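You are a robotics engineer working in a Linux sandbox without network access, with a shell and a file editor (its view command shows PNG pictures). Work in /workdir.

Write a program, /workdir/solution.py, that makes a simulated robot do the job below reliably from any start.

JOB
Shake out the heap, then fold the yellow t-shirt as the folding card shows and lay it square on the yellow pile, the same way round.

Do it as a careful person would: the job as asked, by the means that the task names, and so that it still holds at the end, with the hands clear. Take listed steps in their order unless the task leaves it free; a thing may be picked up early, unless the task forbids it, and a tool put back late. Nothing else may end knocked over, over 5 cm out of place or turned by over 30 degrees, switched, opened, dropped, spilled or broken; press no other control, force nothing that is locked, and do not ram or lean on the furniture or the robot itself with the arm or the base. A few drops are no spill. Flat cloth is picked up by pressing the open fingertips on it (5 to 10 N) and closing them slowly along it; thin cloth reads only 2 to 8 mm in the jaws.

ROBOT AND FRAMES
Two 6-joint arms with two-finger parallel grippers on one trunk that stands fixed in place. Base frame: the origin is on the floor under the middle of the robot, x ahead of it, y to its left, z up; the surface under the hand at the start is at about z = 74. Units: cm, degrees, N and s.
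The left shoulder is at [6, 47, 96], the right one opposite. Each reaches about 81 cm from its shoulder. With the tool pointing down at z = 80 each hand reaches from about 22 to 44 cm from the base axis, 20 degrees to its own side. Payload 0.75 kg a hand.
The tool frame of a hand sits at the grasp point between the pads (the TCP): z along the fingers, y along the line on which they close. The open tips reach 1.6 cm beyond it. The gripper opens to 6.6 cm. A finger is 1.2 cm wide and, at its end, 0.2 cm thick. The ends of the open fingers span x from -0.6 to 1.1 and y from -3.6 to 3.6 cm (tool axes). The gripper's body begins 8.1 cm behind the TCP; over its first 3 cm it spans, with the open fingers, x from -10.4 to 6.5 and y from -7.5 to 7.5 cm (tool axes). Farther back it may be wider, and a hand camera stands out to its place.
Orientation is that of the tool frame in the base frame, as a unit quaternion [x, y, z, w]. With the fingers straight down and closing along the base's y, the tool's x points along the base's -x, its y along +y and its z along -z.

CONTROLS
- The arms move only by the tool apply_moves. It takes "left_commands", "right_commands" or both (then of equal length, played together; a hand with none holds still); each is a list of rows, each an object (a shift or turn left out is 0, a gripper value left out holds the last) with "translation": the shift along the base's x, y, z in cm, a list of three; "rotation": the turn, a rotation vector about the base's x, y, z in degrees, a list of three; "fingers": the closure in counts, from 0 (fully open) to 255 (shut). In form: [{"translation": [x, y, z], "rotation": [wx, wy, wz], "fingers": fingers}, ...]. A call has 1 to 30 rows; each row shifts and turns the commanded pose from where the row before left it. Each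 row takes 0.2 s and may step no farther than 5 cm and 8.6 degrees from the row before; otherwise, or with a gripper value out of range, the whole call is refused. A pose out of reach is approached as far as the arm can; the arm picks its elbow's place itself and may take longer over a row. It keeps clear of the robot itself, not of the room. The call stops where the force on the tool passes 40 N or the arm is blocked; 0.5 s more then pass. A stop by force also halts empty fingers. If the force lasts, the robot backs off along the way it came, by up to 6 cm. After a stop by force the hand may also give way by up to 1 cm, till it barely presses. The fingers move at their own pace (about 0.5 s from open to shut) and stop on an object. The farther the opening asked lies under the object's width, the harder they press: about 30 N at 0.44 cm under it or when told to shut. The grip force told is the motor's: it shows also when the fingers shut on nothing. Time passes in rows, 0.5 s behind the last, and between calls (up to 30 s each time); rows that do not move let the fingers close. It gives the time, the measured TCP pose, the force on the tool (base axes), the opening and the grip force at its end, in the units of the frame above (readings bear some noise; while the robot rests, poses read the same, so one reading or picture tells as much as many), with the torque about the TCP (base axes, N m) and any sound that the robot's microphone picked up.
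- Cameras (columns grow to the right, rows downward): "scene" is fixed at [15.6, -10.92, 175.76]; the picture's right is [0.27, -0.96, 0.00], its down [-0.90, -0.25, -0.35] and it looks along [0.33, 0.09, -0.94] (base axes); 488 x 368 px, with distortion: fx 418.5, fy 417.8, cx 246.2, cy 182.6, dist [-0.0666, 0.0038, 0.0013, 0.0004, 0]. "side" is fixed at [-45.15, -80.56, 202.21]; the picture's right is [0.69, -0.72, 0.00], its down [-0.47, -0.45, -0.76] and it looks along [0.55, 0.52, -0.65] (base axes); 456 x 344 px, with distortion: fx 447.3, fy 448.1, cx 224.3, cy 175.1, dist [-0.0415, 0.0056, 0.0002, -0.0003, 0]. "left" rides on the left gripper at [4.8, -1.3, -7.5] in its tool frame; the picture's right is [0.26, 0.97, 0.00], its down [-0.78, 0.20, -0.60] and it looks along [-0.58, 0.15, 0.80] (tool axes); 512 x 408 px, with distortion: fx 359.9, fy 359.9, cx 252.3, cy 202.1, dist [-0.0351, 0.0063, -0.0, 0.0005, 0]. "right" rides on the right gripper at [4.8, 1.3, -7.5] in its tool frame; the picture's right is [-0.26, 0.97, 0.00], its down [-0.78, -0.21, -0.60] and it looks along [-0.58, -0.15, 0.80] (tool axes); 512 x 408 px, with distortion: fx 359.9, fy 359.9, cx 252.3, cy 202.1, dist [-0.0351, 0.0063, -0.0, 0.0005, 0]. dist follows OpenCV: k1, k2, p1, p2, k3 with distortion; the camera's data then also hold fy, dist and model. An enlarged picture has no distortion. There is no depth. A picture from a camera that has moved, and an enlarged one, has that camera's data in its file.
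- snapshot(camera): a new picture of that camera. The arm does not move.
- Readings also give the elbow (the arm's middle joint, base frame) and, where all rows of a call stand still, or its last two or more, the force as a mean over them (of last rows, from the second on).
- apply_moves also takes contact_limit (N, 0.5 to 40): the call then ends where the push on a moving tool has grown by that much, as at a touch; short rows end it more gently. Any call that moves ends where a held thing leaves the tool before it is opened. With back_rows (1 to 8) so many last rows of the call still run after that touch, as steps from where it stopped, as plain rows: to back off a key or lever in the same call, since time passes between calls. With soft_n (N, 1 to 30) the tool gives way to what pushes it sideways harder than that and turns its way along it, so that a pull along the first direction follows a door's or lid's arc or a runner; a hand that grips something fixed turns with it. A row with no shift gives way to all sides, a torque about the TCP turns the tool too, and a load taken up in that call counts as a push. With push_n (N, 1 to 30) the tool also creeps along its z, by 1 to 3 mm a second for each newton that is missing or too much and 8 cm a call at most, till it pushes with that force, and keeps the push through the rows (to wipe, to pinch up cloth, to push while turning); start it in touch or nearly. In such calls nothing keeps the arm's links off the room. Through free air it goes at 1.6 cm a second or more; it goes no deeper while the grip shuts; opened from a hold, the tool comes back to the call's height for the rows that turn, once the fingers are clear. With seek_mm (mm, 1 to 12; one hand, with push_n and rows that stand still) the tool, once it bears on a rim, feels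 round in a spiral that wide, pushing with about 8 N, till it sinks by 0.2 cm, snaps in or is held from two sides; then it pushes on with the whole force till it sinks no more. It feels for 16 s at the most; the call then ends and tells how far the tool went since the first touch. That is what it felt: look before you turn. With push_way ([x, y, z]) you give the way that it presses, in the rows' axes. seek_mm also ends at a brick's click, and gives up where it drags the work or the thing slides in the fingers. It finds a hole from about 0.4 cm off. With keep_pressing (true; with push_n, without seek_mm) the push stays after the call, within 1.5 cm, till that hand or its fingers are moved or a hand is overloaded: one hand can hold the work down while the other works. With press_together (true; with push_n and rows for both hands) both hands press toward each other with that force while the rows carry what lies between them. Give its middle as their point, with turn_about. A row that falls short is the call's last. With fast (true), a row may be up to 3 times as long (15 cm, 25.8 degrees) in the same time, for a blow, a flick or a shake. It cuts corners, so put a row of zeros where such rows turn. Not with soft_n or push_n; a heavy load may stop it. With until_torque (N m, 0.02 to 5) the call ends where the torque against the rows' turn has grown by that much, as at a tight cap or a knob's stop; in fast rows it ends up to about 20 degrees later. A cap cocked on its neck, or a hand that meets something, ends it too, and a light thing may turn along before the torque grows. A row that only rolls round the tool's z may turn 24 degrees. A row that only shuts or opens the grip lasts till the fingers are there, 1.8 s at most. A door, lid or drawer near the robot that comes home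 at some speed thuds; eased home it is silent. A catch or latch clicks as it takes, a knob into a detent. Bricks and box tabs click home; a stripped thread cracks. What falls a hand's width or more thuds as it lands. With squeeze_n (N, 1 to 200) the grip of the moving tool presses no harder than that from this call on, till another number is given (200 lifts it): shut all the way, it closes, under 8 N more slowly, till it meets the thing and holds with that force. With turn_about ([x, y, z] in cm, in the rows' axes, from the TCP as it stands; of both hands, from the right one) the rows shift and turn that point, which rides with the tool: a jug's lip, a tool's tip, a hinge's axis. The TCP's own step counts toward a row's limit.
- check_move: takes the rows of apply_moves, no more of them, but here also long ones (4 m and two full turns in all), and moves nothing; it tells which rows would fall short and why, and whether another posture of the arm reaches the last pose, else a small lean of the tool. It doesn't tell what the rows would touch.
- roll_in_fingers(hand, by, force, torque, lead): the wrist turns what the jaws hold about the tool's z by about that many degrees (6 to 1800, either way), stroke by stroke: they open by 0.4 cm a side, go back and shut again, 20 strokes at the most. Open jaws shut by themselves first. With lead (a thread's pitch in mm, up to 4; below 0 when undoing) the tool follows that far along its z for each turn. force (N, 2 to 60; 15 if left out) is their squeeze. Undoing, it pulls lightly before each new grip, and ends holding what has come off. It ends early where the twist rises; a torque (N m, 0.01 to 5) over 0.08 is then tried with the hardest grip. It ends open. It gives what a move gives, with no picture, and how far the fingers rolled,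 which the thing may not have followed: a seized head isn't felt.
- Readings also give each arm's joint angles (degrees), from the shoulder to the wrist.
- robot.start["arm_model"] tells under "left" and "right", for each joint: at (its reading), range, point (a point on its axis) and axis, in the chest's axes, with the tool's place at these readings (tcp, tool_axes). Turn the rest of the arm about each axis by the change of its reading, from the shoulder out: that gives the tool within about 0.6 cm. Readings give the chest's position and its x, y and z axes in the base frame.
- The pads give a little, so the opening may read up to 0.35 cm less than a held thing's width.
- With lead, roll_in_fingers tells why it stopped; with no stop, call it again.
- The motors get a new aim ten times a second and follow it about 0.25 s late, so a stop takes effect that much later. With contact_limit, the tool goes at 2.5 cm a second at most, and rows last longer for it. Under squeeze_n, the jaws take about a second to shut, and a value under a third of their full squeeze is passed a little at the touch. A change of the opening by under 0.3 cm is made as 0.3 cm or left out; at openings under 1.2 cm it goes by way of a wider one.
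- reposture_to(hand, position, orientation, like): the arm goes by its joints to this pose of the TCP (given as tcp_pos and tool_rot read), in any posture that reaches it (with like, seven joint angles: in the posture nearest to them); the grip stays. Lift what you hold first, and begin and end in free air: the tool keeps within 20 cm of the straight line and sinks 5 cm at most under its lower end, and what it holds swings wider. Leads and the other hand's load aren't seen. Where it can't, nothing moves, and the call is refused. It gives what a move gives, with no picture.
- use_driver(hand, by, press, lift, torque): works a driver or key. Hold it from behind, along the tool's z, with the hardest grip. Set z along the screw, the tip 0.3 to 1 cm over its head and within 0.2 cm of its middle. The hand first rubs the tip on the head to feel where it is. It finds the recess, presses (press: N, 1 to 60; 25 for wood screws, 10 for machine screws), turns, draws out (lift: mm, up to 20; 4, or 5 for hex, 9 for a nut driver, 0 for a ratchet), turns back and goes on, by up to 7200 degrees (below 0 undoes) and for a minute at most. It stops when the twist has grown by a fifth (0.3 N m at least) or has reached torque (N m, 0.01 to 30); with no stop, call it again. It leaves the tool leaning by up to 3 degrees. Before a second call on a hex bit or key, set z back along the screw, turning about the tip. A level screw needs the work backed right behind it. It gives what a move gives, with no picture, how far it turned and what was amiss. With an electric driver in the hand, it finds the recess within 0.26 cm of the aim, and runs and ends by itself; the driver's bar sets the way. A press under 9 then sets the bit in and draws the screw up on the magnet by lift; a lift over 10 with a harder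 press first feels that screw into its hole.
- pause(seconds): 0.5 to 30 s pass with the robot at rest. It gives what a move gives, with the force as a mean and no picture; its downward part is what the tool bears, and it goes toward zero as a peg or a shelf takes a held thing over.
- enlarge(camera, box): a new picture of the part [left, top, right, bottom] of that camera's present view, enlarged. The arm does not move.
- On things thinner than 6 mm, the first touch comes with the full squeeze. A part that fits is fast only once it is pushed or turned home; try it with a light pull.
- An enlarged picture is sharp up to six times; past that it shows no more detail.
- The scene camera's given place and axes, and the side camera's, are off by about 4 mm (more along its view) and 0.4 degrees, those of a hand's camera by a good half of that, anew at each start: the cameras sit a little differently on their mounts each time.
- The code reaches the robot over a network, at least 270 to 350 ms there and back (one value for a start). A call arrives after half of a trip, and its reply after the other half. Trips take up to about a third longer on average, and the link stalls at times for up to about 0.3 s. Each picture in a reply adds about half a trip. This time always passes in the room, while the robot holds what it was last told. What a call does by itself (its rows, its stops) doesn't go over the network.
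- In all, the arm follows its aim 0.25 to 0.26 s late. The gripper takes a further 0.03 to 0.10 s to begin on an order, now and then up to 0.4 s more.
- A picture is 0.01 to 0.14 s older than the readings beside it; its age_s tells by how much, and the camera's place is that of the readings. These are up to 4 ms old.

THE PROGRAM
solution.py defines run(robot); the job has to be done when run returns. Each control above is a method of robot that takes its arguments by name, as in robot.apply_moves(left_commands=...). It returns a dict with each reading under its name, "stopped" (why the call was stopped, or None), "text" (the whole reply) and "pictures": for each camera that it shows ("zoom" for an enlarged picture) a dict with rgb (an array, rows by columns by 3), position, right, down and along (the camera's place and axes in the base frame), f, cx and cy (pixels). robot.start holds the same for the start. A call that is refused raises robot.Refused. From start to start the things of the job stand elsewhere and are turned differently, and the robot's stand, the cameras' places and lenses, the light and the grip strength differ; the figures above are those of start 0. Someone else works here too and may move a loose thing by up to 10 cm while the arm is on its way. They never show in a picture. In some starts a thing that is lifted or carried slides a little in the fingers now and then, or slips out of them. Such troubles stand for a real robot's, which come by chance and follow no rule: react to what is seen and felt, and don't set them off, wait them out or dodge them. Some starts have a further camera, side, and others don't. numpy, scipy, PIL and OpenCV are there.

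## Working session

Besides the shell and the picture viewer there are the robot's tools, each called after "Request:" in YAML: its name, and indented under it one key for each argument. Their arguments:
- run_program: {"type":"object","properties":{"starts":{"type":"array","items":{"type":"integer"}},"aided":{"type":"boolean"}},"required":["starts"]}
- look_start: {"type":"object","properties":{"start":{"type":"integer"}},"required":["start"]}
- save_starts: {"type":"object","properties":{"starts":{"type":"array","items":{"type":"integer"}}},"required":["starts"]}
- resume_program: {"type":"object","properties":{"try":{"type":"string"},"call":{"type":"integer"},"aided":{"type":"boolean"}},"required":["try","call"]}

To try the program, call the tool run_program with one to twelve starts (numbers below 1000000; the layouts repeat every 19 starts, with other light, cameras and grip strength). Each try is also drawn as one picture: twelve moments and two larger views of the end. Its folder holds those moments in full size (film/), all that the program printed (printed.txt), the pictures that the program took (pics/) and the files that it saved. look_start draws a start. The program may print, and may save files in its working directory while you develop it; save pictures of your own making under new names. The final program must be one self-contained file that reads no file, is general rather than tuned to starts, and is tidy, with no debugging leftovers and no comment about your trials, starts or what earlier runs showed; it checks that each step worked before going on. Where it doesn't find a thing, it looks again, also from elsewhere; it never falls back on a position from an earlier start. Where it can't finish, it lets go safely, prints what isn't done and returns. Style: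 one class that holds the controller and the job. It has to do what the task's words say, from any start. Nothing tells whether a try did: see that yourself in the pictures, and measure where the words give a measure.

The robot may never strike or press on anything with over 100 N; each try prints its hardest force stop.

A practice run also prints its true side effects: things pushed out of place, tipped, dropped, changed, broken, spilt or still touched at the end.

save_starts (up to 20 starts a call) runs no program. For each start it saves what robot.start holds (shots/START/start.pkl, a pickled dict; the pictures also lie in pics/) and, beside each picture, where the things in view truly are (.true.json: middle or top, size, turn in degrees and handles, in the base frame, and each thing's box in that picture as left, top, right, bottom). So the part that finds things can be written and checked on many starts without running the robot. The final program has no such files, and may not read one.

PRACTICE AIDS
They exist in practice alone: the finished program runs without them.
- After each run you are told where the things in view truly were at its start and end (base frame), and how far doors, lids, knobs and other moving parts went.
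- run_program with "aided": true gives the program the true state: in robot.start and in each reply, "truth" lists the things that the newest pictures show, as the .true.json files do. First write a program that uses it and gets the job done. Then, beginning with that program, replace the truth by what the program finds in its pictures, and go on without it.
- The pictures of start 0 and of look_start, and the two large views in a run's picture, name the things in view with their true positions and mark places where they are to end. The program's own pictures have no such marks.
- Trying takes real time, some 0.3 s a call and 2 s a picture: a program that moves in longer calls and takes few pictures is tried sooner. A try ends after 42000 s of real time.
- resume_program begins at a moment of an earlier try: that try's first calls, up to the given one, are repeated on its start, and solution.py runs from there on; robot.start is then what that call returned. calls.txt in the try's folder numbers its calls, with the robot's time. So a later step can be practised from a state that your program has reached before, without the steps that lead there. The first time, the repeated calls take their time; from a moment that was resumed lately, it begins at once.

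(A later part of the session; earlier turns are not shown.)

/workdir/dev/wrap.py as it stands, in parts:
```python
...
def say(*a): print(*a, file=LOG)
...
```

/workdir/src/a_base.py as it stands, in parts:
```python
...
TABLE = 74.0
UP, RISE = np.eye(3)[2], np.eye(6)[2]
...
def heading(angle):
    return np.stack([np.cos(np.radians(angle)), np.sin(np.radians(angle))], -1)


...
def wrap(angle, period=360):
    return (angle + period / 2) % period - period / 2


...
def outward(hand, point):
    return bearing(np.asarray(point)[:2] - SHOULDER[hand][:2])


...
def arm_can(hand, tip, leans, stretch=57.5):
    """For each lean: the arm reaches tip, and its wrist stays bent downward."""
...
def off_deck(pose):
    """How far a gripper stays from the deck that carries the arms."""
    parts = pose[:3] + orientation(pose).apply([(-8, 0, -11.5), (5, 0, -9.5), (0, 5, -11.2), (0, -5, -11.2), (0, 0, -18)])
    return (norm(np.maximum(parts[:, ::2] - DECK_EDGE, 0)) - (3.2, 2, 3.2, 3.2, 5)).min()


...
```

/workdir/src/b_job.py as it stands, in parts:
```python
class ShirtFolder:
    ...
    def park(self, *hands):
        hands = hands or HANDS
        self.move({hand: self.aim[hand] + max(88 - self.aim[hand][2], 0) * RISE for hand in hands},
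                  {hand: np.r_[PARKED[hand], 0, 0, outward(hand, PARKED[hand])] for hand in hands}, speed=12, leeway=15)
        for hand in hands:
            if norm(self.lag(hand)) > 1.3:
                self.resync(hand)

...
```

```bash
cd /workdir; tail -n 130 src/b_job.py; cat dev/wrap.py dev/v5.py dev/build.sh
```

```text
    def lay_on_pile(self, packet):
        """Set the fold on the pile's and lay the packet down backward; if it lands aside, raise it and aim anew."""
        hang, aside = packet.hang, 0.0
        path = resampled([(0, hang + 1.5, 0), (0.5, hang - 0.5, 12), (0.5 * hang, 0.75 * hang, 25),
                          (0.8 * hang, 0.45 * hang, 38), (hang, 4, 50)], np.linspace(0, 1, 9))

        def over(v, z, pitch=0.0):
            return self.holding(packet, self.laying_frame(packet, v, aside), 0, PILE_TOP + z, 1, pitch)

        for tries_left in (2, 1, 0):
            self.follow([self.levelled(over(0, hang + 5)), over(0, hang + 2.5)], speed=2)
            for stages in (path[:1], path[1:5], path[5:]):
                self.follow([self.levelled(over(*stage)) for stage in stages], speed=3)
            self.note('laid')
            spot = self.print_on_pile()
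            if spot is None or abs(spot[0] - 0.75) < 0.55 or not tries_left:
                return
            self.follow([self.levelled(over(*stage)) for stage in [*path[::-1], (0, hang + 4)]], speed=3)
            aside = np.clip(aside + spot[0] - 0.75, -2.5, 2.5)

    def stack(self, length):
        """Turn the packet over onto the pile, and smooth the corners by which it was held."""
        packet = self.take_collar_end(length)
        self.print_spot, self.pile_top = None, PILE_TOP + 2.5
        self.swing_round(packet)
        self.lay_on_pile(packet)
        self.let_go(*HANDS)
        self.note('stack')
        for start, end in (((0, -1), (0, 13.5)), ((2, -1), (9.5, 12.5)), ((-2, -1), (-9.5, 12.5))):
            self.stroke(start, end)
        self.park('left')
        self.check_stack()

    def stroke(self, start, end):
        """Brush the shirt on the pile with the spread fingers of the left hand."""
        first, last = (np.r_[point, PILE_TOP + 3.1, 0, 0, self.pile[2] - 180] for point in place([start, end], self.pile))
        self.move({'left': first + 12 * RISE, 'opening': 4, 'speed': 10}, {}, {'left': first + 3 * RISE})
        sag = self.lag('left') * RISE
        self.move({'left': [first + sag, last + sag]}, {'left': last + 8 * RISE}, speed=2.5)

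    def print_on_pile(self):
        """Where on the pile the print of the topmost shirt lies; None unless all of it shows."""
        self.look()
        purple = largest(top_view(self.scene, self.pile_top).purple & (norm(GRID - self.pile[:2]) < 15))
        return local(GRID[purple].mean(0), self.pile) if purple.sum() > 19 * PIXELS ** 2 else None

    def check_stack(self):
        """The shirt's print has to show where the pile's did, and no cloth beside the pile."""
        spot = self.print_on_pile()
        beside = cloth_in(self.view) & (norm(GRID - self.pile[:2]) < 24) & ~self.pile_cover(2.2)
        expect(not shrink(beside, 0.4).any() and not self.shirt_shows(), 'the shirt does not lie square on the pile')
        expect(spot is not None and (abs(spot - PRINT_SPOT) < (3.1, 2.3)).all(),
               'the shirt does not lie smooth and face up on the pile')
        self.print_spot = spot

    def clear_pile(self):
        """Take the shirt off the pile, by its middle or by a part that hangs over."""
        def on_top(deeper):
            spot = at(place((0, 10 * deeper - 2), self.pile), PILE_TOP)
            return {'left': [self.grip('left', 0, within_reach('left', np.r_[spot, 0, 0, outward('left', spot)]), 4.5)]}

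        self.look()
        if not self.shirt_shows():
            self.take(on_top, thickness=2.5)
        elif (self.shirt & self.pile_cover(2)).any():
            self.take_corner('left', lambda shirt: GRID.reshape(-1, 2)[depth_in(shirt).argmax()])
        if self.held:
            self.move(self.raised(['left'], 22), speed=4)
            self.lay_aside()
        self.print_spot, self.pile_top = PRINT_SPOT, PILE_TOP
        self.look()

    def note(self, tag):
        pass

    def return_pile(self):
        """Push the pile back the way it came."""
        places = self.pile_was[::-1]
        for goal in places:
            if pile_distance(places[-1], self.pile) > 3.2:
                self.slide_pile(partial(pile_distance, goal), 2.2 if goal is places[-1] else 2.8, 0)
        for goal in places[-1:]:
            self.slide_pile(partial(pile_distance, goal), 4.2, 12)
        self.pile_was = places[-1:]

    # ------------------------------------------------------------ the job

    def attempt(self):
        if self.print_spot is None:
            self.clear_pile()
        if self.pile_was and self.pile[1] < self.pile_was[0][1]:
            self.return_pile()
        self.shake_out()
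        self.make_room()
        self.lay_face_down()
        self.fold_far_side()
        length = self.fold_hem()
        self.fetch_pile()
        self.stack(length)

    def succeeds(self, step):
        """Run a step. If it goes wrong, say why, take the free hands away and lay down whatever is held."""
        troubles = RuntimeError, ValueError, IndexError, self.robot.Refused
        try:
            step()
            return True
        except troubles as trouble:
            print(f'A step went wrong: {trouble}.')
        remedies = [partial(self.let_go, hand) for hand in HANDS[::-1] if hand not in self.held]
        if self.held:
            remedies.append(self.lay_aside)
        for remedy in remedies + [partial(self.let_go, hand) for hand in HANDS]:
            with suppress(*troubles):
                remedy()
        return False

    def run(self):
        """Do the job. Where a step goes wrong, the shirt is shaken out and folded anew."""
        ready = any(self.succeeds(self.survey) for _ in range(2))
        stacked = ready and any(self.succeeds(self.attempt) for _ in range(MOST_ATTEMPTS) if self.state['time_s'] < PATIENCE)
        any(self.succeeds(self.return_pile) for _ in range(2))
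        if not stacked:
            print('Not done: the shirt does not lie neatly folded on its pile.')
        if self.pile_was and pile_distance(self.pile_was[0], self.pile) > 5:
            print('Not done: the pile is not back in its place.')


def run(robot):
    ShirtFolder(robot).run()


# ================================================================ development only
import re, copy, os, time, pickle, traceback, functools
class TimeUp(Exception): pass
LOG = open('log.txt', 'w', buffering=1)
def say(*a): print(*a, file=LOG)
CLEAR = 'mock' in os.getcwd()
_expect = expect
def expect(condition, complaint):
    if not condition: say('!! EXPECT', complaint)
    if not (SOFT and any(w in complaint for w in SOFT)): _expect(condition, complaint)
def print(*a, file=None):
    import builtins
    builtins.print(*(a if file else ('!!', *a)), file=LOG)
    if not file: builtins.print(*a)
def r1(v): return np.round(np.asarray(v, float), 1).tolist()

class Dev(ShirtFolder):
    def __init__(self, robot):
        self.t0, self.n, self.nv, self.phase, self.T, self.looks = time.time(), 0, 0, 'start', None, []
        self.states, self.memo = {}, {}
        self.cams = {c: dict({k: v for k, v in p.items() if k != 'rgb'}, shape=p['rgb'].shape) for c, p in robot.start['pictures'].items() if c in ('scene', 'side')}
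        robot.start['pictures'].setdefault('scene', dict(position=[15, -11, 176]))
        super().__init__(robot)
    def call(self, control, **kw):
        if time.time() - self.t0 > WALL: raise TimeUp()
        r = super().call(control, **kw); self.n += 1
        if control not in ('snapshot', 'enlarge') and self.phase != 'calibrate':
            n = len(kw.get('left_commands') or kw.get('right_commands') or [])
            say(f"[{self.n}] {self.phase} {n}r{' push' if 'push_n' in kw else ''} wall {time.time()-self.t0:.0f} t {r['time_s']}", r['stopped'] or '', ' | '.join(l for l in r['text'].splitlines() if l.strip() and not re.match(r'(time_s|left_|right_|chest)', l))[:300] if not r['stopped'] else '')
            if CLEAR and len(self.held) == 2: say('      clear', round(clearance(*(bulk(h, self.reading(h)) for h in HANDS)), 1))
            for h in HANDS:
                if h + '_commands' in kw:
                    say('    ', h[0], r1(self.where(h)), 'err', r1((self.reading(h) - self.sent[h])[:3]), 'F', r[h + '_contact_force'], 'w', r[h + '_gripper_width'], 'q', np.round(r[h + '_joint angles']).astype(int).tolist())
        for t in r.get('truth') or []:
            if t['name'] == 'yellow t-shirt': self.T = t
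        if r.get('truth'): self.truth = r['truth']
        self.keep()
        return r
    KEEP = ('errors', 'aim', 'sent', 'held', 'edge', 'right_limit', 'frame', 'pile', 'pile_was', 'pile_top', 'print_spot', 'side_shift', 'cams', 'T', 'memo')
    def keep(self):
        self.states[self.n] = copy.deepcopy({k: getattr(self, k, None) for k in self.KEEP})
        if self.free is not None: self.states['free'] = np.packbits(self.free)
        pickle.dump(self.states, open('states.pkl', 'wb'))
    def load(self, folder, n):
        all_ = pickle.load(open(f'/workdir/runs/{folder}/states.pkl', 'rb'))
        self.__dict__.update(all_[n]); self.n = n; self.free = np.unpackbits(all_['free']).reshape(GRID_SHAPE) > 0
        self.obstacles = GRID[grow(shrink(~self.free, 1.0), 1.0) & (GRID[..., 0] > self.edge + 4)]
        if CLEAR:
            for h in HANDS:
                R = orientation(self.sent[h]); self.robot.r[h + '_tcp_pos'] = (self.sent[h][:3] - FINGERTIP * R.apply(UP)).tolist(); self.robot.r[h + '_tool_rot'] = R.as_quat().tolist()
            self.state = self.robot.r
        self.scene = dict(self.cams['scene'], rgb=np.zeros(self.cams['scene']['shape'], np.uint8))
    def hand_pic(self, tag, hand):
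        cv2.imwrite(f'z_{tag}_{hand}.png', self.snapshot(hand)['rgb'][:, :, ::-1])
    def look(self, *others):
        super().look(*others)
        self.nv += 1; self.lookname = f'v{self.nv:02d}_{self.phase}'
        if self.T: say('  look', self.lookname, self.n, 'T', self.T['own_corners'], 'neck', self.T['neck'], 'open', self.T['lies_open'], 'top', self.T['top_z'], 'pile', None if self.pile is None else r1(self.pile))
        else: say('  look', self.lookname, self.n, 'pile', None if self.pile is None else r1(self.pile))
        self.looks.append(dict(name=self.lookname, call=self.n, T=self.T, truth=getattr(self, 'truth', None), rim=self.rim.astype(np.float32), frame=None if self.frame is None else self.frame.copy(), pile=self.pile, held={h: self.where(h) for h in self.held}, grips=[],
                               pic={k: v for k, v in self.scene.items() if k != 'rgb'}))
        cv2.imwrite(self.lookname + '.png', self.scene['rgb'][:, :, ::-1])
        if self.side_shift is not None: cv2.imwrite('m' + self.lookname + '.jpg', self.view.rgb[:, :, ::-1])
        self.dump(); self.keep()
    def dump(self): pickle.dump(self.looks, open('looks.pkl', 'wb'))
    flips, MINFLIPS = 0, 0
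    def choose_frame(self):
        r = super().choose_frame(); say('  plan', r1(self.frame), r1(r)); return r
    def spread_out(self): self.flips = 0; super().spread_out()
    def fit_frame(self, beyond):
        ok = super().fit_frame(beyond)
        if beyond > 0: return ok
        self.flips += 1; self.looks[-1]['frame'] = self.misfit[1].copy(); self.dump()
        say('  ready', ok, 'flip', self.flips, 'area', int(self.shirt.sum() / 25), 'purple', r1((self.view.purple & shrink(self.shirt, 2)).sum() / 25), 'misfit', r1(self.misfit[0]), r1(self.misfit[1]), 'truth', r1(local(self.T['own_corners'], self.misfit[1])) if self.T else '')
        return ok
    def check_stack(self):
        pile_closeup('brush')(self); self.say_print()
        super().check_stack()
    def say_print(self):
        own = local(GRID[largest(top_view(self.scene, self.pile_top).purple & (norm(GRID - self.pile[:2]) < 15))], self.pile)
        say('  print', r1(len(own) / 25), r1(own.mean(0)) if len(own) else None)
    def print_on_pile(self):
        s = super().print_on_pile(); say('  spot', s is not None and r1(s), 'corners', r1(local(self.T['corners'], self.pile)) if self.T else ''); return s
    def find_free_table(self): super().find_free_table(); say('  side shift', self.side_shift, 'right', self.right_limit)
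    def side_line(self, side):
        e = super().side_line(side); say('  line', side, r1(e[0]), r1(e[1]), {h: r1(local(self.where(h), self.frame)) for h in self.held}); return e
    def ends(self):
        e = super().ends(); say('  ends', r1(e), 'sides', r1([self.side_at(s, e[0] + 3, e[1] - 4) for s in (-1, 1)])); return e
    def note(self, tag):
        if tag == 'stack': pile_closeup('stack')(self); self.say_print(); return
        p = np.mean([self.where(h)[:3] for h in self.held], 0)
        if tag == 'down': say('  down gap', r1(self.gap()), {h: r1(local(self.where(h), self.frame)) for h in HANDS}, 'frame', r1(self.frame), 'misfit', r1(self.misfit[0]))
        elif tag == 'hung': self.closeup(f'hung{self.n}', p[:2], 32, p[2] - 20, ('side',)); self.look(); say('  hung', {h: r1(self.where(h)[:3]) for h in HANDS}, self.T and self.T['own_corners'])
        else:
            say('  at', tag, {h: r1(np.r_[local(self.where(h), self.pile), self.where(h)[2]]) for h in HANDS}, [self.width(h) for h in HANDS])
            self.closeup(f'{tag}{self.n}', p[:2] if tag == 'hang' else self.pile, 22, p[2] - 10 if tag == 'hang' else PILE_TOP, ('scene', 'side'))
    def draw_strip(self, hem, collar):
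        h = super().draw_strip(hem, collar); say('  drawn', r1(hem), r1(collar), 'height', r1(h), 'frame', r1(self.frame)); return h
    def pinch(self, grips, *a):
        say('  pinch', {h: r1(g.pose) for h, g in grips.items()}, [r1(g.opening) for g in grips.values()]); self.looks[-1]['grips'] += [(g.pose + g.opening / 2 * g.sweep, g.opening) for g in grips.values()]; self.dump()
        super().pinch(grips, *a)
        say('  widths', [self.width(h) for h in grips], {h: r1(self.where(h)[:2] - g.pose[:2]) for h, g in grips.items()}, 'gap', r1(self.gap()))
    def calibrate(self):
        super().calibrate(); say('  errors', r1(np.degrees(self.errors[:10])), r1(self.errors[10:13]), r1(np.degrees(self.errors[13:])), 'edge', self.edge, 'right', self.right_limit)
    def pusher(self, *a):
        p = super().pusher(*a)
        if p: say('  push', r1(a), p[0], r1(p[1][0]))
        return p
    def closeup(self, tag, centre, half=20, z=TABLE, cams=('scene',)):
        for cam in cams:
            if cam not in self.cams: continue
            ref = self.cams[cam]
            uv = project(ref, [at(np.asarray(centre)[:2] + (i * half, j * half), z) for i, j in ((1, 0), (-1, 0), (0, 1), (0, -1))]); H, W = ref['shape'][:2]
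            lo = np.clip(uv.min(0), 0, [W - 8, H - 8]); hi = np.clip(uv.max(0), lo + 8, [W, H])
            p = self.call('enlarge', camera=cam, box=[int(lo[0]), int(lo[1]), int(hi[0]), int(hi[1])])['pictures']['zoom']
            cv2.imwrite(f'z_{tag}_{cam}.png', p['rgb'][:, :, ::-1]); pickle.dump({k: v for k, v in p.items() if k != 'rgb'}, open(f'z_{tag}_{cam}.pkl', 'wb'))

def phase(name):
    inner = getattr(Dev, name)
    @functools.wraps(inner)
    def wrapped(self, *a, **k):
        outer, self.phase = self.phase, name
        say('==', name, 'call', self.n, 'wall', round(time.time() - self.t0), 't', self.state['time_s'])
        try:
            result = inner(self, *a, **k)
            if name in AFTER: AFTER[name](self)
            return result
        finally: self.phase = outer
    setattr(Dev, name, wrapped)
def shirt_closeup(tag, half): return lambda s: s.closeup(f'{tag}{s.n}', GRID[s.shirt].mean(0), half, cams=('scene',))
def pile_closeup(tag): return lambda s: (s.closeup(f'{tag}{s.n}', s.pile, 20, PILE_TOP, ('scene', 'side')), s.look(), say('  TRUTH', [{k: t[k] for k in t if k != 'box'} for t in getattr(s, 'truth', None) or [] if 'yellow' in t['name']]))
AFTER = {'lay_face_down': shirt_closeup('near', 28), 'fold_far_side': shirt_closeup('far', 28), 'fold_hem': shirt_closeup('hem', 20)}
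_find_sleeve = find_sleeve
def find_sleeve(shirt, *a):
    t = time.process_time(); s = _find_sleeve(shirt, *a); say('  sleeve', s and (r1(s.tip), s.side, s.collar), round(time.process_time() - t, 2)); return s
for _n in ('survey', 'calibrate', 'shake_out', 'take_side', 'take_first_corner', 'hang_and_trail', 'hang_and_drape', 'spread_out', 'turn_over', 'lay_face_down', 'fold_far_side', 'make_room', 'fold_hem', 'fetch_pile', 'stack', 'return_pile', 'clear_pile', 'lay_aside'):
    phase(_n)

def run(robot):
    start = int(os.getcwd().split('start')[-1]) if 'start' in os.getcwd() else 0
    d = Dev(robot); var = variant(start); d.__dict__.update(var); say('variant', var)
    try: main(d)
    except TimeUp: say('!! TIME UP')
    except RuntimeError as e: say('!! FAILED', e)
    except Exception: say('!! ' + traceback.format_exc())
    say('== end', 'call', d.n, 'wall', round(time.time() - d.t0), 't', d.state['time_s'])

WALL = 7800
SOFT = ()
def variant(start): return {}
def main(d):
    if not d.succeeds(d.survey): return
    for attempt in range(MOST_ATTEMPTS):
        say('## attempt', attempt)
        if d.succeeds(d.attempt):
            d.succeeds(d.return_pile); say('## DONE', 'wall', round(time.time() - d.t0), 'pile off', r1(pile_distance(d.pile_was[0], d.pile)) if d.pile_was else 0)
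            pile_closeup('end')(d)
            return
#!/bin/bash
cd /workdir && cat src/a_base.py src/b_job.py dev/wrap.py dev/$1.py > solution.py && python -m py_compile solution.py && echo built $1
```

```bash
cd /workdir; cat > dev/cm.py <<'EOF'

WALL = 900
SOFT = ()
def variant(start): return {'K': start}
def main(d):
    d.park()
    first = True
    y = (12, 17, 21, 25, 29, 33)[d.K % 6]
    way = (5, -15)[d.K // 6 % 2]
    for facing, leans in ((180, (-12, -4, 4, 12, 20)), (0, (0, 6, 12, 18, 24, 30))):
        for lean in leans:
            out = []
            for x in np.arange(20.5, 28.6, 1.0):
                pose = np.r_[x, y, TABLE + 1.1, lean * heading(way + facing), outward('left', (x, y)) + wrap(way + facing - outward('left', (x, y)))]
                if not arm_can('left', pose[:3], pose[None, 3:5], 58.0)[0]: out.append('  n/a   '); continue
                aim, sent = dict(d.aim), dict(d.sent)
                rows = d.rows({'left': pose + 14 * RISE}, ['left'], 14)['left'] + d.rows({'left': pose}, ['left'], 4.5)['left']
                d.aim, d.sent = aim, sent
                r = d.robot.check_move(left_commands=rows[:30])
                if first or (x == 28.5 and lean == 12): say(len(rows), {k: v for k, v in r.items()}); first = False
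                say('   #', facing, lean, x, len(rows), repr(r['text'])[:600])
                out.append(f"{'BAD' if 'body' in r['text'] else 'ok '}{off_deck(pose):5.1f}")
            say('MAP y', y, 'way', way, 'facing', facing, 'lean', lean, 'turn', round(pose[5] - outward('left', pose)), *out)
EOF
dev/build.sh cm
```

```text
built cm
```

Request:
run_program:
  starts: [0,1,2,3,4,5,6,7,8,9]
  aided: true

```text
start 0: the program ran to its end; ended at 45 s after 100 calls; force stops 0; side effects: none; picture: runs/050_start0/film.png
truly, at the start (base frame, cm): yellow t-shirt middle [40.8, -9.1, 77.5], its own corners (two of the hem, then the upper outer ends) [[42.4, -15.5, 74.1], [38.4, -9.7, 74.1], [43.3, 1.2, 74.1], [45.0, -7.3, 74.1]], the middle of its top edge [43.2, -7.9, 81.6], 17% lying open; folded yellow t-shirt middle [40.5, 24.6, 77.1], turned -85.0 degrees; folded yellow t-shirt middle [41.7, 25.4, 75.0], turned -88.0 degrees; malachite box middle [33.5, -52.6, 75.7], turned -96.0 degrees; azurite box middle [42.7, -52.6, 75.7], turned -83.0 degrees; folding card middle [73.0, 14.4, 88.5], turned -95.0 degrees
truly, at the end (base frame, cm): yellow t-shirt middle [40.8, -9.1, 77.5], its own corners (two of the hem, then the upper outer ends) [[42.4, -15.5, 74.1], [38.4, -9.7, 74.1], [43.3, 1.2, 74.1], [45.0, -7.3, 74.1]], the middle of its top edge [43.2, -7.9, 81.6], 17% lying open; amethyst box middle [33.5, -62.8, 75.7], turned -85.0 degrees; malachite box middle [33.5, -52.6, 75.7], turned -96.0 degrees; brown carton left bottom flap middle [35.0, -78.5, 74.8], turned to 0.0 degrees (shut 90.0, open 0.0); pyrite box middle [42.7, -62.8, 75.7], turned -93.0 degrees; brown carton front bottom flap middle [34.6, -82.0, 74.2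], turned to 0.0 degrees (shut 90.0, open 0.0); azurite box middle [42.7, -52.6, 75.7], turned -83.0 degrees; brown carton left wall middle [43.0, -78.5, 74.8], turned to 2.0 degrees (shut 90.0, open 0.0); brown carton middle [43.0, -82.0, 74.2], turned -90.0 degrees
truly, parts that move: brown carton left wall turns from 90 (shut) to 0 (open) degrees: 2 at the start, 2 to 2 on the way, 2 at the end; brown carton left bottom flap turns from 90 (shut) to 0 (open) degrees: 0 at the start, 0 to 0 on the way, 0 at the end; brown carton front bottom flap turns from 90 (shut) to 0 (open) degrees: 0 at the start, 0 to 0 on the way, 0 at the end

start 1: the program ran to its end; ended at 49 s after 100 calls; force stops 0; side effects: none; picture: runs/050_start1/film.png
truly, at the start (base frame, cm): yellow t-shirt middle [46.6, -0.7, 77.5], its own corners (two of the hem, then the upper outer ends) [[51.2, -5.3, 74.1], [44.9, -2.4, 74.1], [43.4, 9.5, 74.1], [49.2, 3.1, 74.1]], the middle of its top edge [48.0, 1.6, 81.6], 17% lying open; folded yellow t-shirt middle [46.7, 21.5, 77.1], turned -80.0 degrees; folded yellow t-shirt middle [47.8, 22.8, 75.0], turned -83.0 degrees
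truly, at the end (base frame, cm): yellow t-shirt middle [46.6, -0.7, 77.5], its own corners (two of the hem, then the upper outer ends) [[51.2, -5.3, 74.1], [44.9, -2.4, 74.1], [43.4, 9.5, 74.1], [49.2, 3.1, 74.1]], the middle of its top edge [48.0, 1.6, 81.6], 17% lying open; amethyst box middle [33.5, -62.8, 75.7], turned -85.0 degrees; malachite box middle [33.5, -52.6, 75.7], turned -96.0 degrees; brown carton left bottom flap middle [35.0, -78.5, 74.8], turned to 0.0 degrees (shut 90.0, open 0.0); pyrite box middle [42.7, -62.8, 75.7], turned -93.0 degrees; brown carton front bottom flap middle [34.6, -82.0, 74.2], turned to 0.0 degrees (shut 90.0, open 0.0); azurite box middle [42.7, -52.6, 75.7], turned -83.0 degrees; brown carton left wall middle [43.0, -78.5, 74.8], turned to 2.0 degrees (shut 90.0, open 0.0); brown carton middle [43.0, -82.0, 74.2], turned -90.0 degrees
truly, parts that move: brown carton left bottom flap turns from 90 (shut) to 0 (open) degrees: 0 at the start, 0 to 0 on the way, 0 at the end; brown carton front bottom flap turns from 90 (shut) to 0 (open) degrees: 0 at the start, 0 to 0 on the way, 0 at the end; brown carton left wall turns from 90 (shut) to 0 (open) degrees: 2 at the start, 2 to 2 on the way, 2 at the end

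start 2: the program ran to its end; ended at 45 s after 100 calls; force stops 0; side effects: none; picture: runs/050_start2/film.png
truly, at the start (base frame, cm): yellow t-shirt middle [42.2, -2.9, 77.5], its own corners (two of the hem, then the upper outer ends) [[42.4, -9.4, 74.1], [39.8, -3.0, 74.1], [46.9, 6.6, 74.1], [46.7, -2.0, 74.1]], the middle of its top edge [44.8, -2.2, 81.6], 17% lying open; folded yellow t-shirt middle [51.0, 27.2, 77.1], turned -73.0 degrees; folded yellow t-shirt middle [52.0, 28.5, 75.0], turned -75.0 degrees; malachite box middle [33.5, -52.6, 75.7], turned -96.0 degrees; azurite box middle [42.7, -52.6, 75.7], turned -83.0 degrees
truly, at the end (base frame, cm): yellow t-shirt middle [42.2, -2.9, 77.5], its own corners (two of the hem, then the upper outer ends) [[42.4, -9.4, 74.1], [39.8, -3.0, 74.1], [46.9, 6.6, 74.1], [46.7, -2.0, 74.1]], the middle of its top edge [44.8, -2.2, 81.6], 17% lying open; amethyst box middle [33.5, -62.8, 75.7], turned -85.0 degrees; malachite box middle [33.5, -52.6, 75.7], turned -96.0 degrees; brown carton left bottom flap middle [35.0, -78.5, 74.8], turned to 0.0 degrees (shut 90.0, open 0.0); pyrite box middle [42.7, -62.8, 75.7], turned -93.0 degrees; brown carton front bottom flap middle [34.6, -82.0, 74.2], turned to 0.0 degrees (shut 90.0, open 0.0); azurite box middle [42.7, -52.6, 75.7], turned -83.0 degrees; brown carton left wall middle [43.0, -78.5, 74.8], turned to 2.0 degrees (shut 90.0, open 0.0)
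truly, parts that move: brown carton left bottom flap turns from 90 (shut) to 0 (open) degrees: 0 at the start, 0 to 0 on the way, 0 at the end; brown carton front bottom flap turns from 90 (shut) to 0 (open) degrees: 0 at the start, 0 to 0 on the way, 0 at the end; brown carton left wall turns from 90 (shut) to 0 (open) degrees: 2 at the start, 2 to 2 on the way, 2 at the end

start 3: the program ran to its end; ended at 40 s after 100 calls; force stops 0; side effects: none; picture: runs/050_start3/film.png
truly, at the start (base frame, cm): yellow t-shirt middle [44.9, -8.4, 77.5], its own corners (two of the hem, then the upper outer ends) [[47.4, -14.4, 74.1], [42.6, -9.3, 74.1], [45.9, 2.2, 74.1], [48.7, -5.9, 74.1]], the middle of its top edge [47.1, -6.7, 81.6], 17% lying open; folded yellow t-shirt middle [40.7, 22.7, 77.1], turned -85.0 degrees; folded yellow t-shirt middle [41.9, 23.5, 75.0], turned -87.0 degrees
truly, at the end (base frame, cm): yellow t-shirt middle [44.9, -8.4, 77.5], its own corners (two of the hem, then the upper outer ends) [[47.4, -14.4, 74.1], [42.6, -9.3, 74.1], [45.9, 2.2, 74.1], [48.7, -5.9, 74.1]], the middle of its top edge [47.1, -6.7, 81.6], 17% lying open; amethyst box middle [33.5, -62.8, 75.7], turned -85.0 degrees; malachite box middle [33.5, -52.6, 75.7], turned -96.0 degrees; brown carton left bottom flap middle [35.0, -78.5, 74.8], turned to 0.0 degrees (shut 90.0, open 0.0); pyrite box middle [42.7, -62.8, 75.7], turned -93.0 degrees; brown carton front bottom flap middle [34.6, -82.0, 74.2], turned to 0.0 degrees (shut 90.0, open 0.0); azurite box middle [42.7, -52.6, 75.7], turned -83.0 degrees; brown carton left wall middle [43.0, -78.5, 74.8], turned to 2.0 degrees (shut 90.0, open 0.0); brown carton middle [43.0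, -82.0, 74.2], turned -90.0 degrees
truly, parts that move: brown carton left bottom flap turns from 90 (shut) to 0 (open) degrees: 0 at the start, 0 to 0 on the way, 0 at the end; brown carton front bottom flap turns from 90 (shut) to 0 (open) degrees: 0 at the start, 0 to 0 on the way, 0 at the end; brown carton left wall turns from 90 (shut) to 0 (open) degrees: 2 at the start, 2 to 2 on the way, 2 at the end

start 4: the program ran to its end; ended at 44 s after 100 calls; force stops 0; side effects: none; picture: runs/050_start4/film.png
truly, at the start (base frame, cm): yellow t-shirt middle [39.3, -1.8, 77.5], its own corners (two of the hem, then the upper outer ends) [[40.6, -8.1, 74.1], [36.9, -2.3, 74.1], [42.3, 8.4, 74.1], [43.6, -0.1, 74.1]], the middle of its top edge [41.7, -0.6, 81.6], 17% lying open; folded yellow t-shirt middle [37.4, 36.2, 77.1], turned -85.0 degrees; folded yellow t-shirt middle [38.6, 37.1, 75.0], turned -87.0 degrees; folding card middle [67.6, 3.0, 88.5], turned -74.0 degrees
truly, at the end (base frame, cm): yellow t-shirt middle [39.3, -1.8, 77.5], its own corners (two of the hem, then the upper outer ends) [[40.6, -8.1, 74.1], [36.9, -2.3, 74.1], [42.3, 8.4, 74.1], [43.6, -0.1, 74.1]], the middle of its top edge [41.7, -0.6, 81.6], 17% lying open; amethyst box middle [28.5, -57.8, 75.7], turned -85.0 degrees; brown carton left bottom flap middle [30.0, -73.5, 74.8], turned to 0.0 degrees (shut 90.0, open 0.0); brown carton front bottom flap middle [29.6, -77.0, 74.2], turned to 0.0 degrees (shut 90.0, open 0.0); pyrite box middle [37.7, -57.8, 75.7], turned -93.0 degrees; malachite box middle [28.5, -47.6, 75.7], turned -96.0 degrees; brown carton left wall middle [38.0, -73.5, 74.8], turned to 2.0 degrees (shut 90.0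, open 0.0); brown carton middle [38.0, -77.0, 74.2], turned -90.0 degrees; azurite box middle [37.7, -47.6, 75.7], turned -83.0 degrees; brown carton back bottom flap middle [29.6, -91.0, 75.1], turned to 0.0 degrees (shut 90.0, open 0.0); brown carton left top flap middle [46.0, -73.5, 74.8], turned to 0.0 degrees (shut 90.0, open 0.0); folded yellow t-shirt middle [37.4, 36.2, 77.1], turned -85.0 degrees; brown carton front top flap middle [46.4, -77.0, 74.2], turned to 0.0 degrees (shut 90.0, open 0.0); folded yellow t-shirt middle [38.6, 37.1, 75.0], turned -87.0 degrees; brown carton back wall middle [38.0, -91.0, 75.1], turned to 178.0 degrees (shut 90.0, open 0.0)
truly, parts that move: brown carton left bottom flap turns from 90 (shut) to 0 (open) degrees: 0 at the start, 0 to 0 on the way, 0 at the end; brown carton front bottom flap turns from 90 (shut) to 0 (open) degrees: 0 at the start, 0 to 0 on the way, 0 at the end; brown carton left wall turns from 90 (shut) to 0 (open) degrees: 2 at the start, 2 to 2 on the way, 2 at the end; brown carton back bottom flap turns from 90 (shut) to 0 (open) degrees: 0 at the start, 0 to 0 on the way, 0 at the end; brown carton left top flap turns from 90 (shut) to 0 (open) degrees: 0 at the start, 0 to 0 on the way, 0 at the end; brown carton front top flap turns from 90 (shut) to 0 (open) degrees: 0 at the start, 0 to 0 on the way, 0 at the end; brown carton back wall turns from 90 (shut) to 0 (open) degrees: 178 at the start, 178 to 178 on the way, 178 at the end

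start 5: the program ran to its end; ended at 27 s after 66 calls; force stops 0; side effects: none; picture: runs/050_start5/film.png
truly, at the start (base frame, cm): yellow t-shirt middle [41.0, 1.0, 77.5], its own corners (two of the hem, then the upper outer ends) [[45.1, -4.0, 74.1], [39.1, -0.5, 74.1], [38.9, 11.5, 74.1], [44.0, 4.5, 74.1]], the middle of its top edge [42.6, 3.2, 81.6], 17% lying open; folded yellow t-shirt middle [46.2, 42.4, 77.1], turned -90.0 degrees; folded yellow t-shirt middle [47.1, 42.8, 75.0], turned -92.0 degrees; folding card middle [79.0, 29.4, 88.5], turned -98.0 degrees; malachite box middle [33.5, -42.6, 75.7], turned -96.0 degrees; azurite box middle [42.7, -42.6, 75.7], turned -83.0 degrees
truly, at the end (base frame, cm): yellow t-shirt middle [41.0, 1.0, 77.5], its own corners (two of the hem, then the upper outer ends) [[45.1, -4.0, 74.1], [39.1, -0.5, 74.1], [38.9, 11.5, 74.1], [44.0, 4.5, 74.1]], the middle of its top edge [42.6, 3.2, 81.6], 17% lying open; brown carton left bottom flap middle [35.0, -68.5, 74.8], turned to 0.0 degrees (shut 90.0, open 0.0); brown carton front bottom flap middle [34.6, -72.0, 74.2], turned to 0.0 degrees (shut 90.0, open 0.0); amethyst box middle [33.5, -52.8, 75.7], turned -85.0 degrees; brown carton left wall middle [43.0, -68.5, 74.8], turned to 2.0 degrees (shut 90.0, open 0.0); brown carton back bottom flap middle [34.6, -86.0, 75.1], turned to 0.0 degrees (shut 90.0, open 0.0); brown carton middle [43.0, -72.0, 74.2], turned -90.0 degrees; pyrite box middle [42.7, -52.8, 75.7], turned -93.0 degrees; malachite box middle [33.5, -42.6, 75.7], turned -96.0 degrees; brown carton back wall middle [43.0, -86.0, 75.1], turned to 178.0 degrees (shut 90.0, open 0.0); folded yellow t-shirt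 middle [46.2, 42.4, 77.1], turned -90.0 degrees; brown carton left top flap middle [51.0, -68.5, 74.8], turned to 0.0 degrees (shut 90.0, open 0.0); azurite box middle [42.7, -42.6, 75.7], turned -83.0 degrees
truly, parts that move: brown carton left bottom flap turns from 90 (shut) to 0 (open) degrees: 0 at the start, 0 to 0 on the way, 0 at the end; brown carton front bottom flap turns from 90 (shut) to 0 (open) degrees: 0 at the start, 0 to 0 on the way, 0 at the end; brown carton left wall turns from 90 (shut) to 0 (open) degrees: 2 at the start, 2 to 2 on the way, 2 at the end; brown carton back bottom flap turns from 90 (shut) to 0 (open) degrees: 0 at the start, 0 to 0 on the way, 0 at the end; brown carton back wall turns from 90 (shut) to 0 (open) degrees: 178 at the start, 178 to 178 on the way, 178 at the end; brown carton left top flap turns from 90 (shut) to 0 (open) degrees: 0 at the start, 0 to 0 on the way, 0 at the end

start 6: the program ran to its end; ended at 48 s after 100 calls; force stops 0; side effects: none; picture: runs/050_start6/film.png
truly, at the start (base frame, cm): yellow t-shirt middle [47.6, -6.5, 77.5], its own corners (two of the hem, then the upper outer ends) [[52.2, -11.0, 74.1], [45.9, -8.2, 74.1], [44.4, 3.7, 74.1], [50.2, -2.7, 74.1]], the middle of its top edge [49.0, -4.1, 81.6], 17% lying open; folded yellow t-shirt middle [43.3, 25.6, 77.1], turned -87.0 degrees; folded yellow t-shirt middle [44.3, 26.1, 75.0], turned -90.0 degrees
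truly, at the end (base frame, cm): yellow t-shirt middle [47.6, -6.5, 77.5], its own corners (two of the hem, then the upper outer ends) [[52.2, -11.0, 74.1], [45.9, -8.2, 74.1], [44.4, 3.7, 74.1], [50.2, -2.7, 74.1]], the middle of its top edge [49.0, -4.1, 81.6], 17% lying open; amethyst box middle [33.5, -62.8, 75.7], turned -85.0 degrees; malachite box middle [33.5, -52.6, 75.7], turned -96.0 degrees; brown carton left bottom flap middle [35.0, -78.5, 74.8], turned to 0.0 degrees (shut 90.0, open 0.0); pyrite box middle [42.7, -62.8, 75.7], turned -93.0 degrees; brown carton front bottom flap middle [34.6, -82.0, 74.2], turned to 0.0 degrees (shut 90.0, open 0.0); azurite box middle [42.7, -52.6, 75.7], turned -83.0 degrees; brown carton left wall middle [43.0, -78.5, 74.8], turned to 2.0 degrees (shut 90.0, open 0.0)
truly, parts that move: brown carton left bottom flap turns from 90 (shut) to 0 (open) degrees: 0 at the start, 0 to 0 on the way, 0 at the end; brown carton front bottom flap turns from 90 (shut) to 0 (open) degrees: 0 at the start, 0 to 0 on the way, 0 at the end; brown carton left wall turns from 90 (shut) to 0 (open) degrees: 2 at the start, 2 to 2 on the way, 2 at the end

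start 7: the program ran to its end; ended at 46 s after 100 calls; force stops 0; side effects: none; picture: runs/050_start7/film.png
truly, at the start (base frame, cm): yellow t-shirt middle [44.1, 7.4, 77.5], its own corners (two of the hem, then the upper outer ends) [[46.2, 1.2, 74.1], [41.8, 6.6, 74.1], [45.7, 17.9, 74.1], [48.1, 9.6, 74.1]], the middle of its top edge [46.4, 8.8, 81.6], 17% lying open; folded yellow t-shirt middle [52.7, 39.7, 77.1], turned -100.0 degrees; folded yellow t-shirt middle [53.7, 39.2, 75.0], turned -102.0 degrees; malachite box middle [38.5, -37.6, 75.7], turned -96.0 degrees
truly, at the end (base frame, cm): yellow t-shirt middle [44.1, 7.4, 77.5], its own corners (two of the hem, then the upper outer ends) [[46.2, 1.2, 74.1], [41.8, 6.6, 74.1], [45.7, 17.9, 74.1], [48.1, 9.6, 74.1]], the middle of its top edge [46.4, 8.8, 81.6], 17% lying open; brown carton left bottom flap middle [40.0, -63.5, 74.8], turned to 0.0 degrees (shut 90.0, open 0.0); brown carton front bottom flap middle [39.6, -67.0, 74.2], turned to 0.0 degrees (shut 90.0, open 0.0); amethyst box middle [38.5, -47.8, 75.7], turned -85.0 degrees; brown carton back bottom flap middle [39.6, -81.0, 75.1], turned to 0.0 degrees (shut 90.0, open 0.0); brown carton left wall middle [48.0, -63.5, 74.8], turned to 2.0 degrees (shut 90.0, open 0.0); brown carton back wall middle [48.0, -81.0, 75.1], turned to 178.0 degrees (shut 90.0, open 0.0)
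truly, parts that move: brown carton left bottom flap turns from 90 (shut) to 0 (open) degrees: 0 at the start, 0 to 0 on the way, 0 at the end; brown carton front bottom flap turns from 90 (shut) to 0 (open) degrees: 0 at the start, 0 to 0 on the way, 0 at the end; brown carton back bottom flap turns from 90 (shut) to 0 (open) degrees: 0 at the start, 0 to 0 on the way, 0 at the end; brown carton left wall turns from 90 (shut) to 0 (open) degrees: 2 at the start, 2 to 2 on the way, 2 at the end; brown carton back wall turns from 90 (shut) to 0 (open) degrees: 178 at the start, 178 to 178 on the way, 178 at the end

start 8: the program ran to its end; ended at 40 s after 95 calls; force stops 0; side effects: none; picture: runs/050_start8/film.png
truly, at the start (base frame, cm): yellow t-shirt middle [35.3, -5.7, 77.5], its own corners (two of the hem, then the upper outer ends) [[36.0, -12.1, 74.1], [32.9, -5.9, 74.1], [39.3, 4.2, 74.1], [39.7, -4.4, 74.1]], the middle of its top edge [37.8, -4.8, 81.6], 17% lying open; folded yellow t-shirt middle [44.0, 32.8, 77.1], turned -76.0 degrees; folded yellow t-shirt middle [45.1, 34.1, 75.0], turned -79.0 degrees; folding card middle [75.4, 21.9, 88.5], turned -87.0 degrees
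truly, at the end (base frame, cm): yellow t-shirt middle [35.3, -5.7, 77.5], its own corners (two of the hem, then the upper outer ends) [[36.0, -12.1, 74.1], [32.9, -5.9, 74.1], [39.3, 4.2, 74.1], [39.7, -4.4, 74.1]], the middle of its top edge [37.8, -4.8, 81.6], 17% lying open; amethyst box middle [28.5, -57.8, 75.7], turned -85.0 degrees; brown carton left bottom flap middle [30.0, -73.5, 74.8], turned to 0.0 degrees (shut 90.0, open 0.0); brown carton front bottom flap middle [29.6, -77.0, 74.2], turned to 0.0 degrees (shut 90.0, open 0.0); pyrite box middle [37.7, -57.8, 75.7], turned -93.0 degrees; malachite box middle [28.5, -47.6, 75.7], turned -96.0 degrees; brown carton left wall middle [38.0, -73.5, 74.8], turned to 2.0 degrees (shut 90.0, open 0.0); brown carton middle [38.0, -77.0, 74.2], turned -90.0 degrees; azurite box middle [37.7, -47.6, 75.7], turned -83.0 degrees; brown carton back bottom flap middle [29.6, -91.0, 75.1], turned to 0.0 degrees (shut 90.0, open 0.0); brown carton left top flap middle [46.0, -73.5, 74.8], turned to 0.0 degrees (shut 90.0, open 0.0); brown carton front top flap middle [46.4, -77.0, 74.2], turned to 0.0 degrees (shut 90.0, open 0.0); brown carton back wall middle [38.0, -91.0, 75.1], turned to 178.0 degrees (shut 90.0, open 0.0)
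truly, parts that move: brown carton left bottom flap turns from 90 (shut) to 0 (open) degrees: 0 at the start, 0 to 0 on the way, 0 at the end; brown carton front bottom flap turns from 90 (shut) to 0 (open) degrees: 0 at the start, 0 to 0 on the way, 0 at the end; brown carton left wall turns from 90 (shut) to 0 (open) degrees: 2 at the start, 2 to 2 on the way, 2 at the end; brown carton back bottom flap turns from 90 (shut) to 0 (open) degrees: 0 at the start, 0 to 0 on the way, 0 at the end; brown carton left top flap turns from 90 (shut) to 0 (open) degrees: 0 at the start, 0 to 0 on the way, 0 at the end; brown carton front top flap turns from 90 (shut) to 0 (open) degrees: 0 at the start, 0 to 0 on the way, 0 at the end; brown carton back wall turns from 90 (shut) to 0 (open) degrees: 178 at the start, 178 to 178 on the way, 178 at the end

start 9: the program ran to its end; ended at 34 s after 85 calls; force stops 0; side effects: none; picture: runs/050_start9/film.png
truly, at the start (base frame, cm): yellow t-shirt middle [48.5, -10.9, 77.5], its own corners (two of the hem, then the upper outer ends) [[50.7, -17.1, 74.1], [46.2, -11.8, 74.1], [50.0, -0.4, 74.1], [52.5, -8.7, 74.1]], the middle of its top edge [50.7, -9.4, 81.6], 17% lying open; folded yellow t-shirt middle [50.2, 18.7, 77.1], turned -83.0 degrees; folded yellow t-shirt middle [51.4, 19.7, 75.0], turned -86.0 degrees; malachite box middle [38.5, -57.6, 75.7], turned -96.0 degrees; azurite box middle [47.7, -57.6, 75.7], turned -83.0 degrees
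truly, at the end (base frame, cm): yellow t-shirt middle [48.5, -10.9, 77.5], its own corners (two of the hem, then the upper outer ends) [[50.7, -17.1, 74.1], [46.2, -11.8, 74.1], [50.0, -0.4, 74.1], [52.5, -8.7, 74.1]], the middle of its top edge [50.7, -9.4, 81.6], 17% lying open; amethyst box middle [38.5, -67.8, 75.7], turned -85.0 degrees; malachite box middle [38.5, -57.6, 75.7], turned -96.0 degrees; pyrite box middle [47.7, -67.8, 75.7], turned -93.0 degrees; brown carton left bottom flap middle [40.0, -83.5, 74.8], turned to 0.0 degrees (shut 90.0, open 0.0); azurite box middle [47.7, -57.6, 75.7], turned -83.0 degrees; brown carton front bottom flap middle [39.6, -87.0, 74.2], turned to 0.0 degrees (shut 90.0, open 0.0)
truly, parts that move: brown carton left bottom flap turns from 90 (shut) to 0 (open) degrees: 0 at the start, 0 to 0 on the way, 0 at the end; brown carton front bottom flap turns from 90 (shut) to 0 (open) degrees: 0 at the start, 0 to 0 on the way, 0 at the end
```

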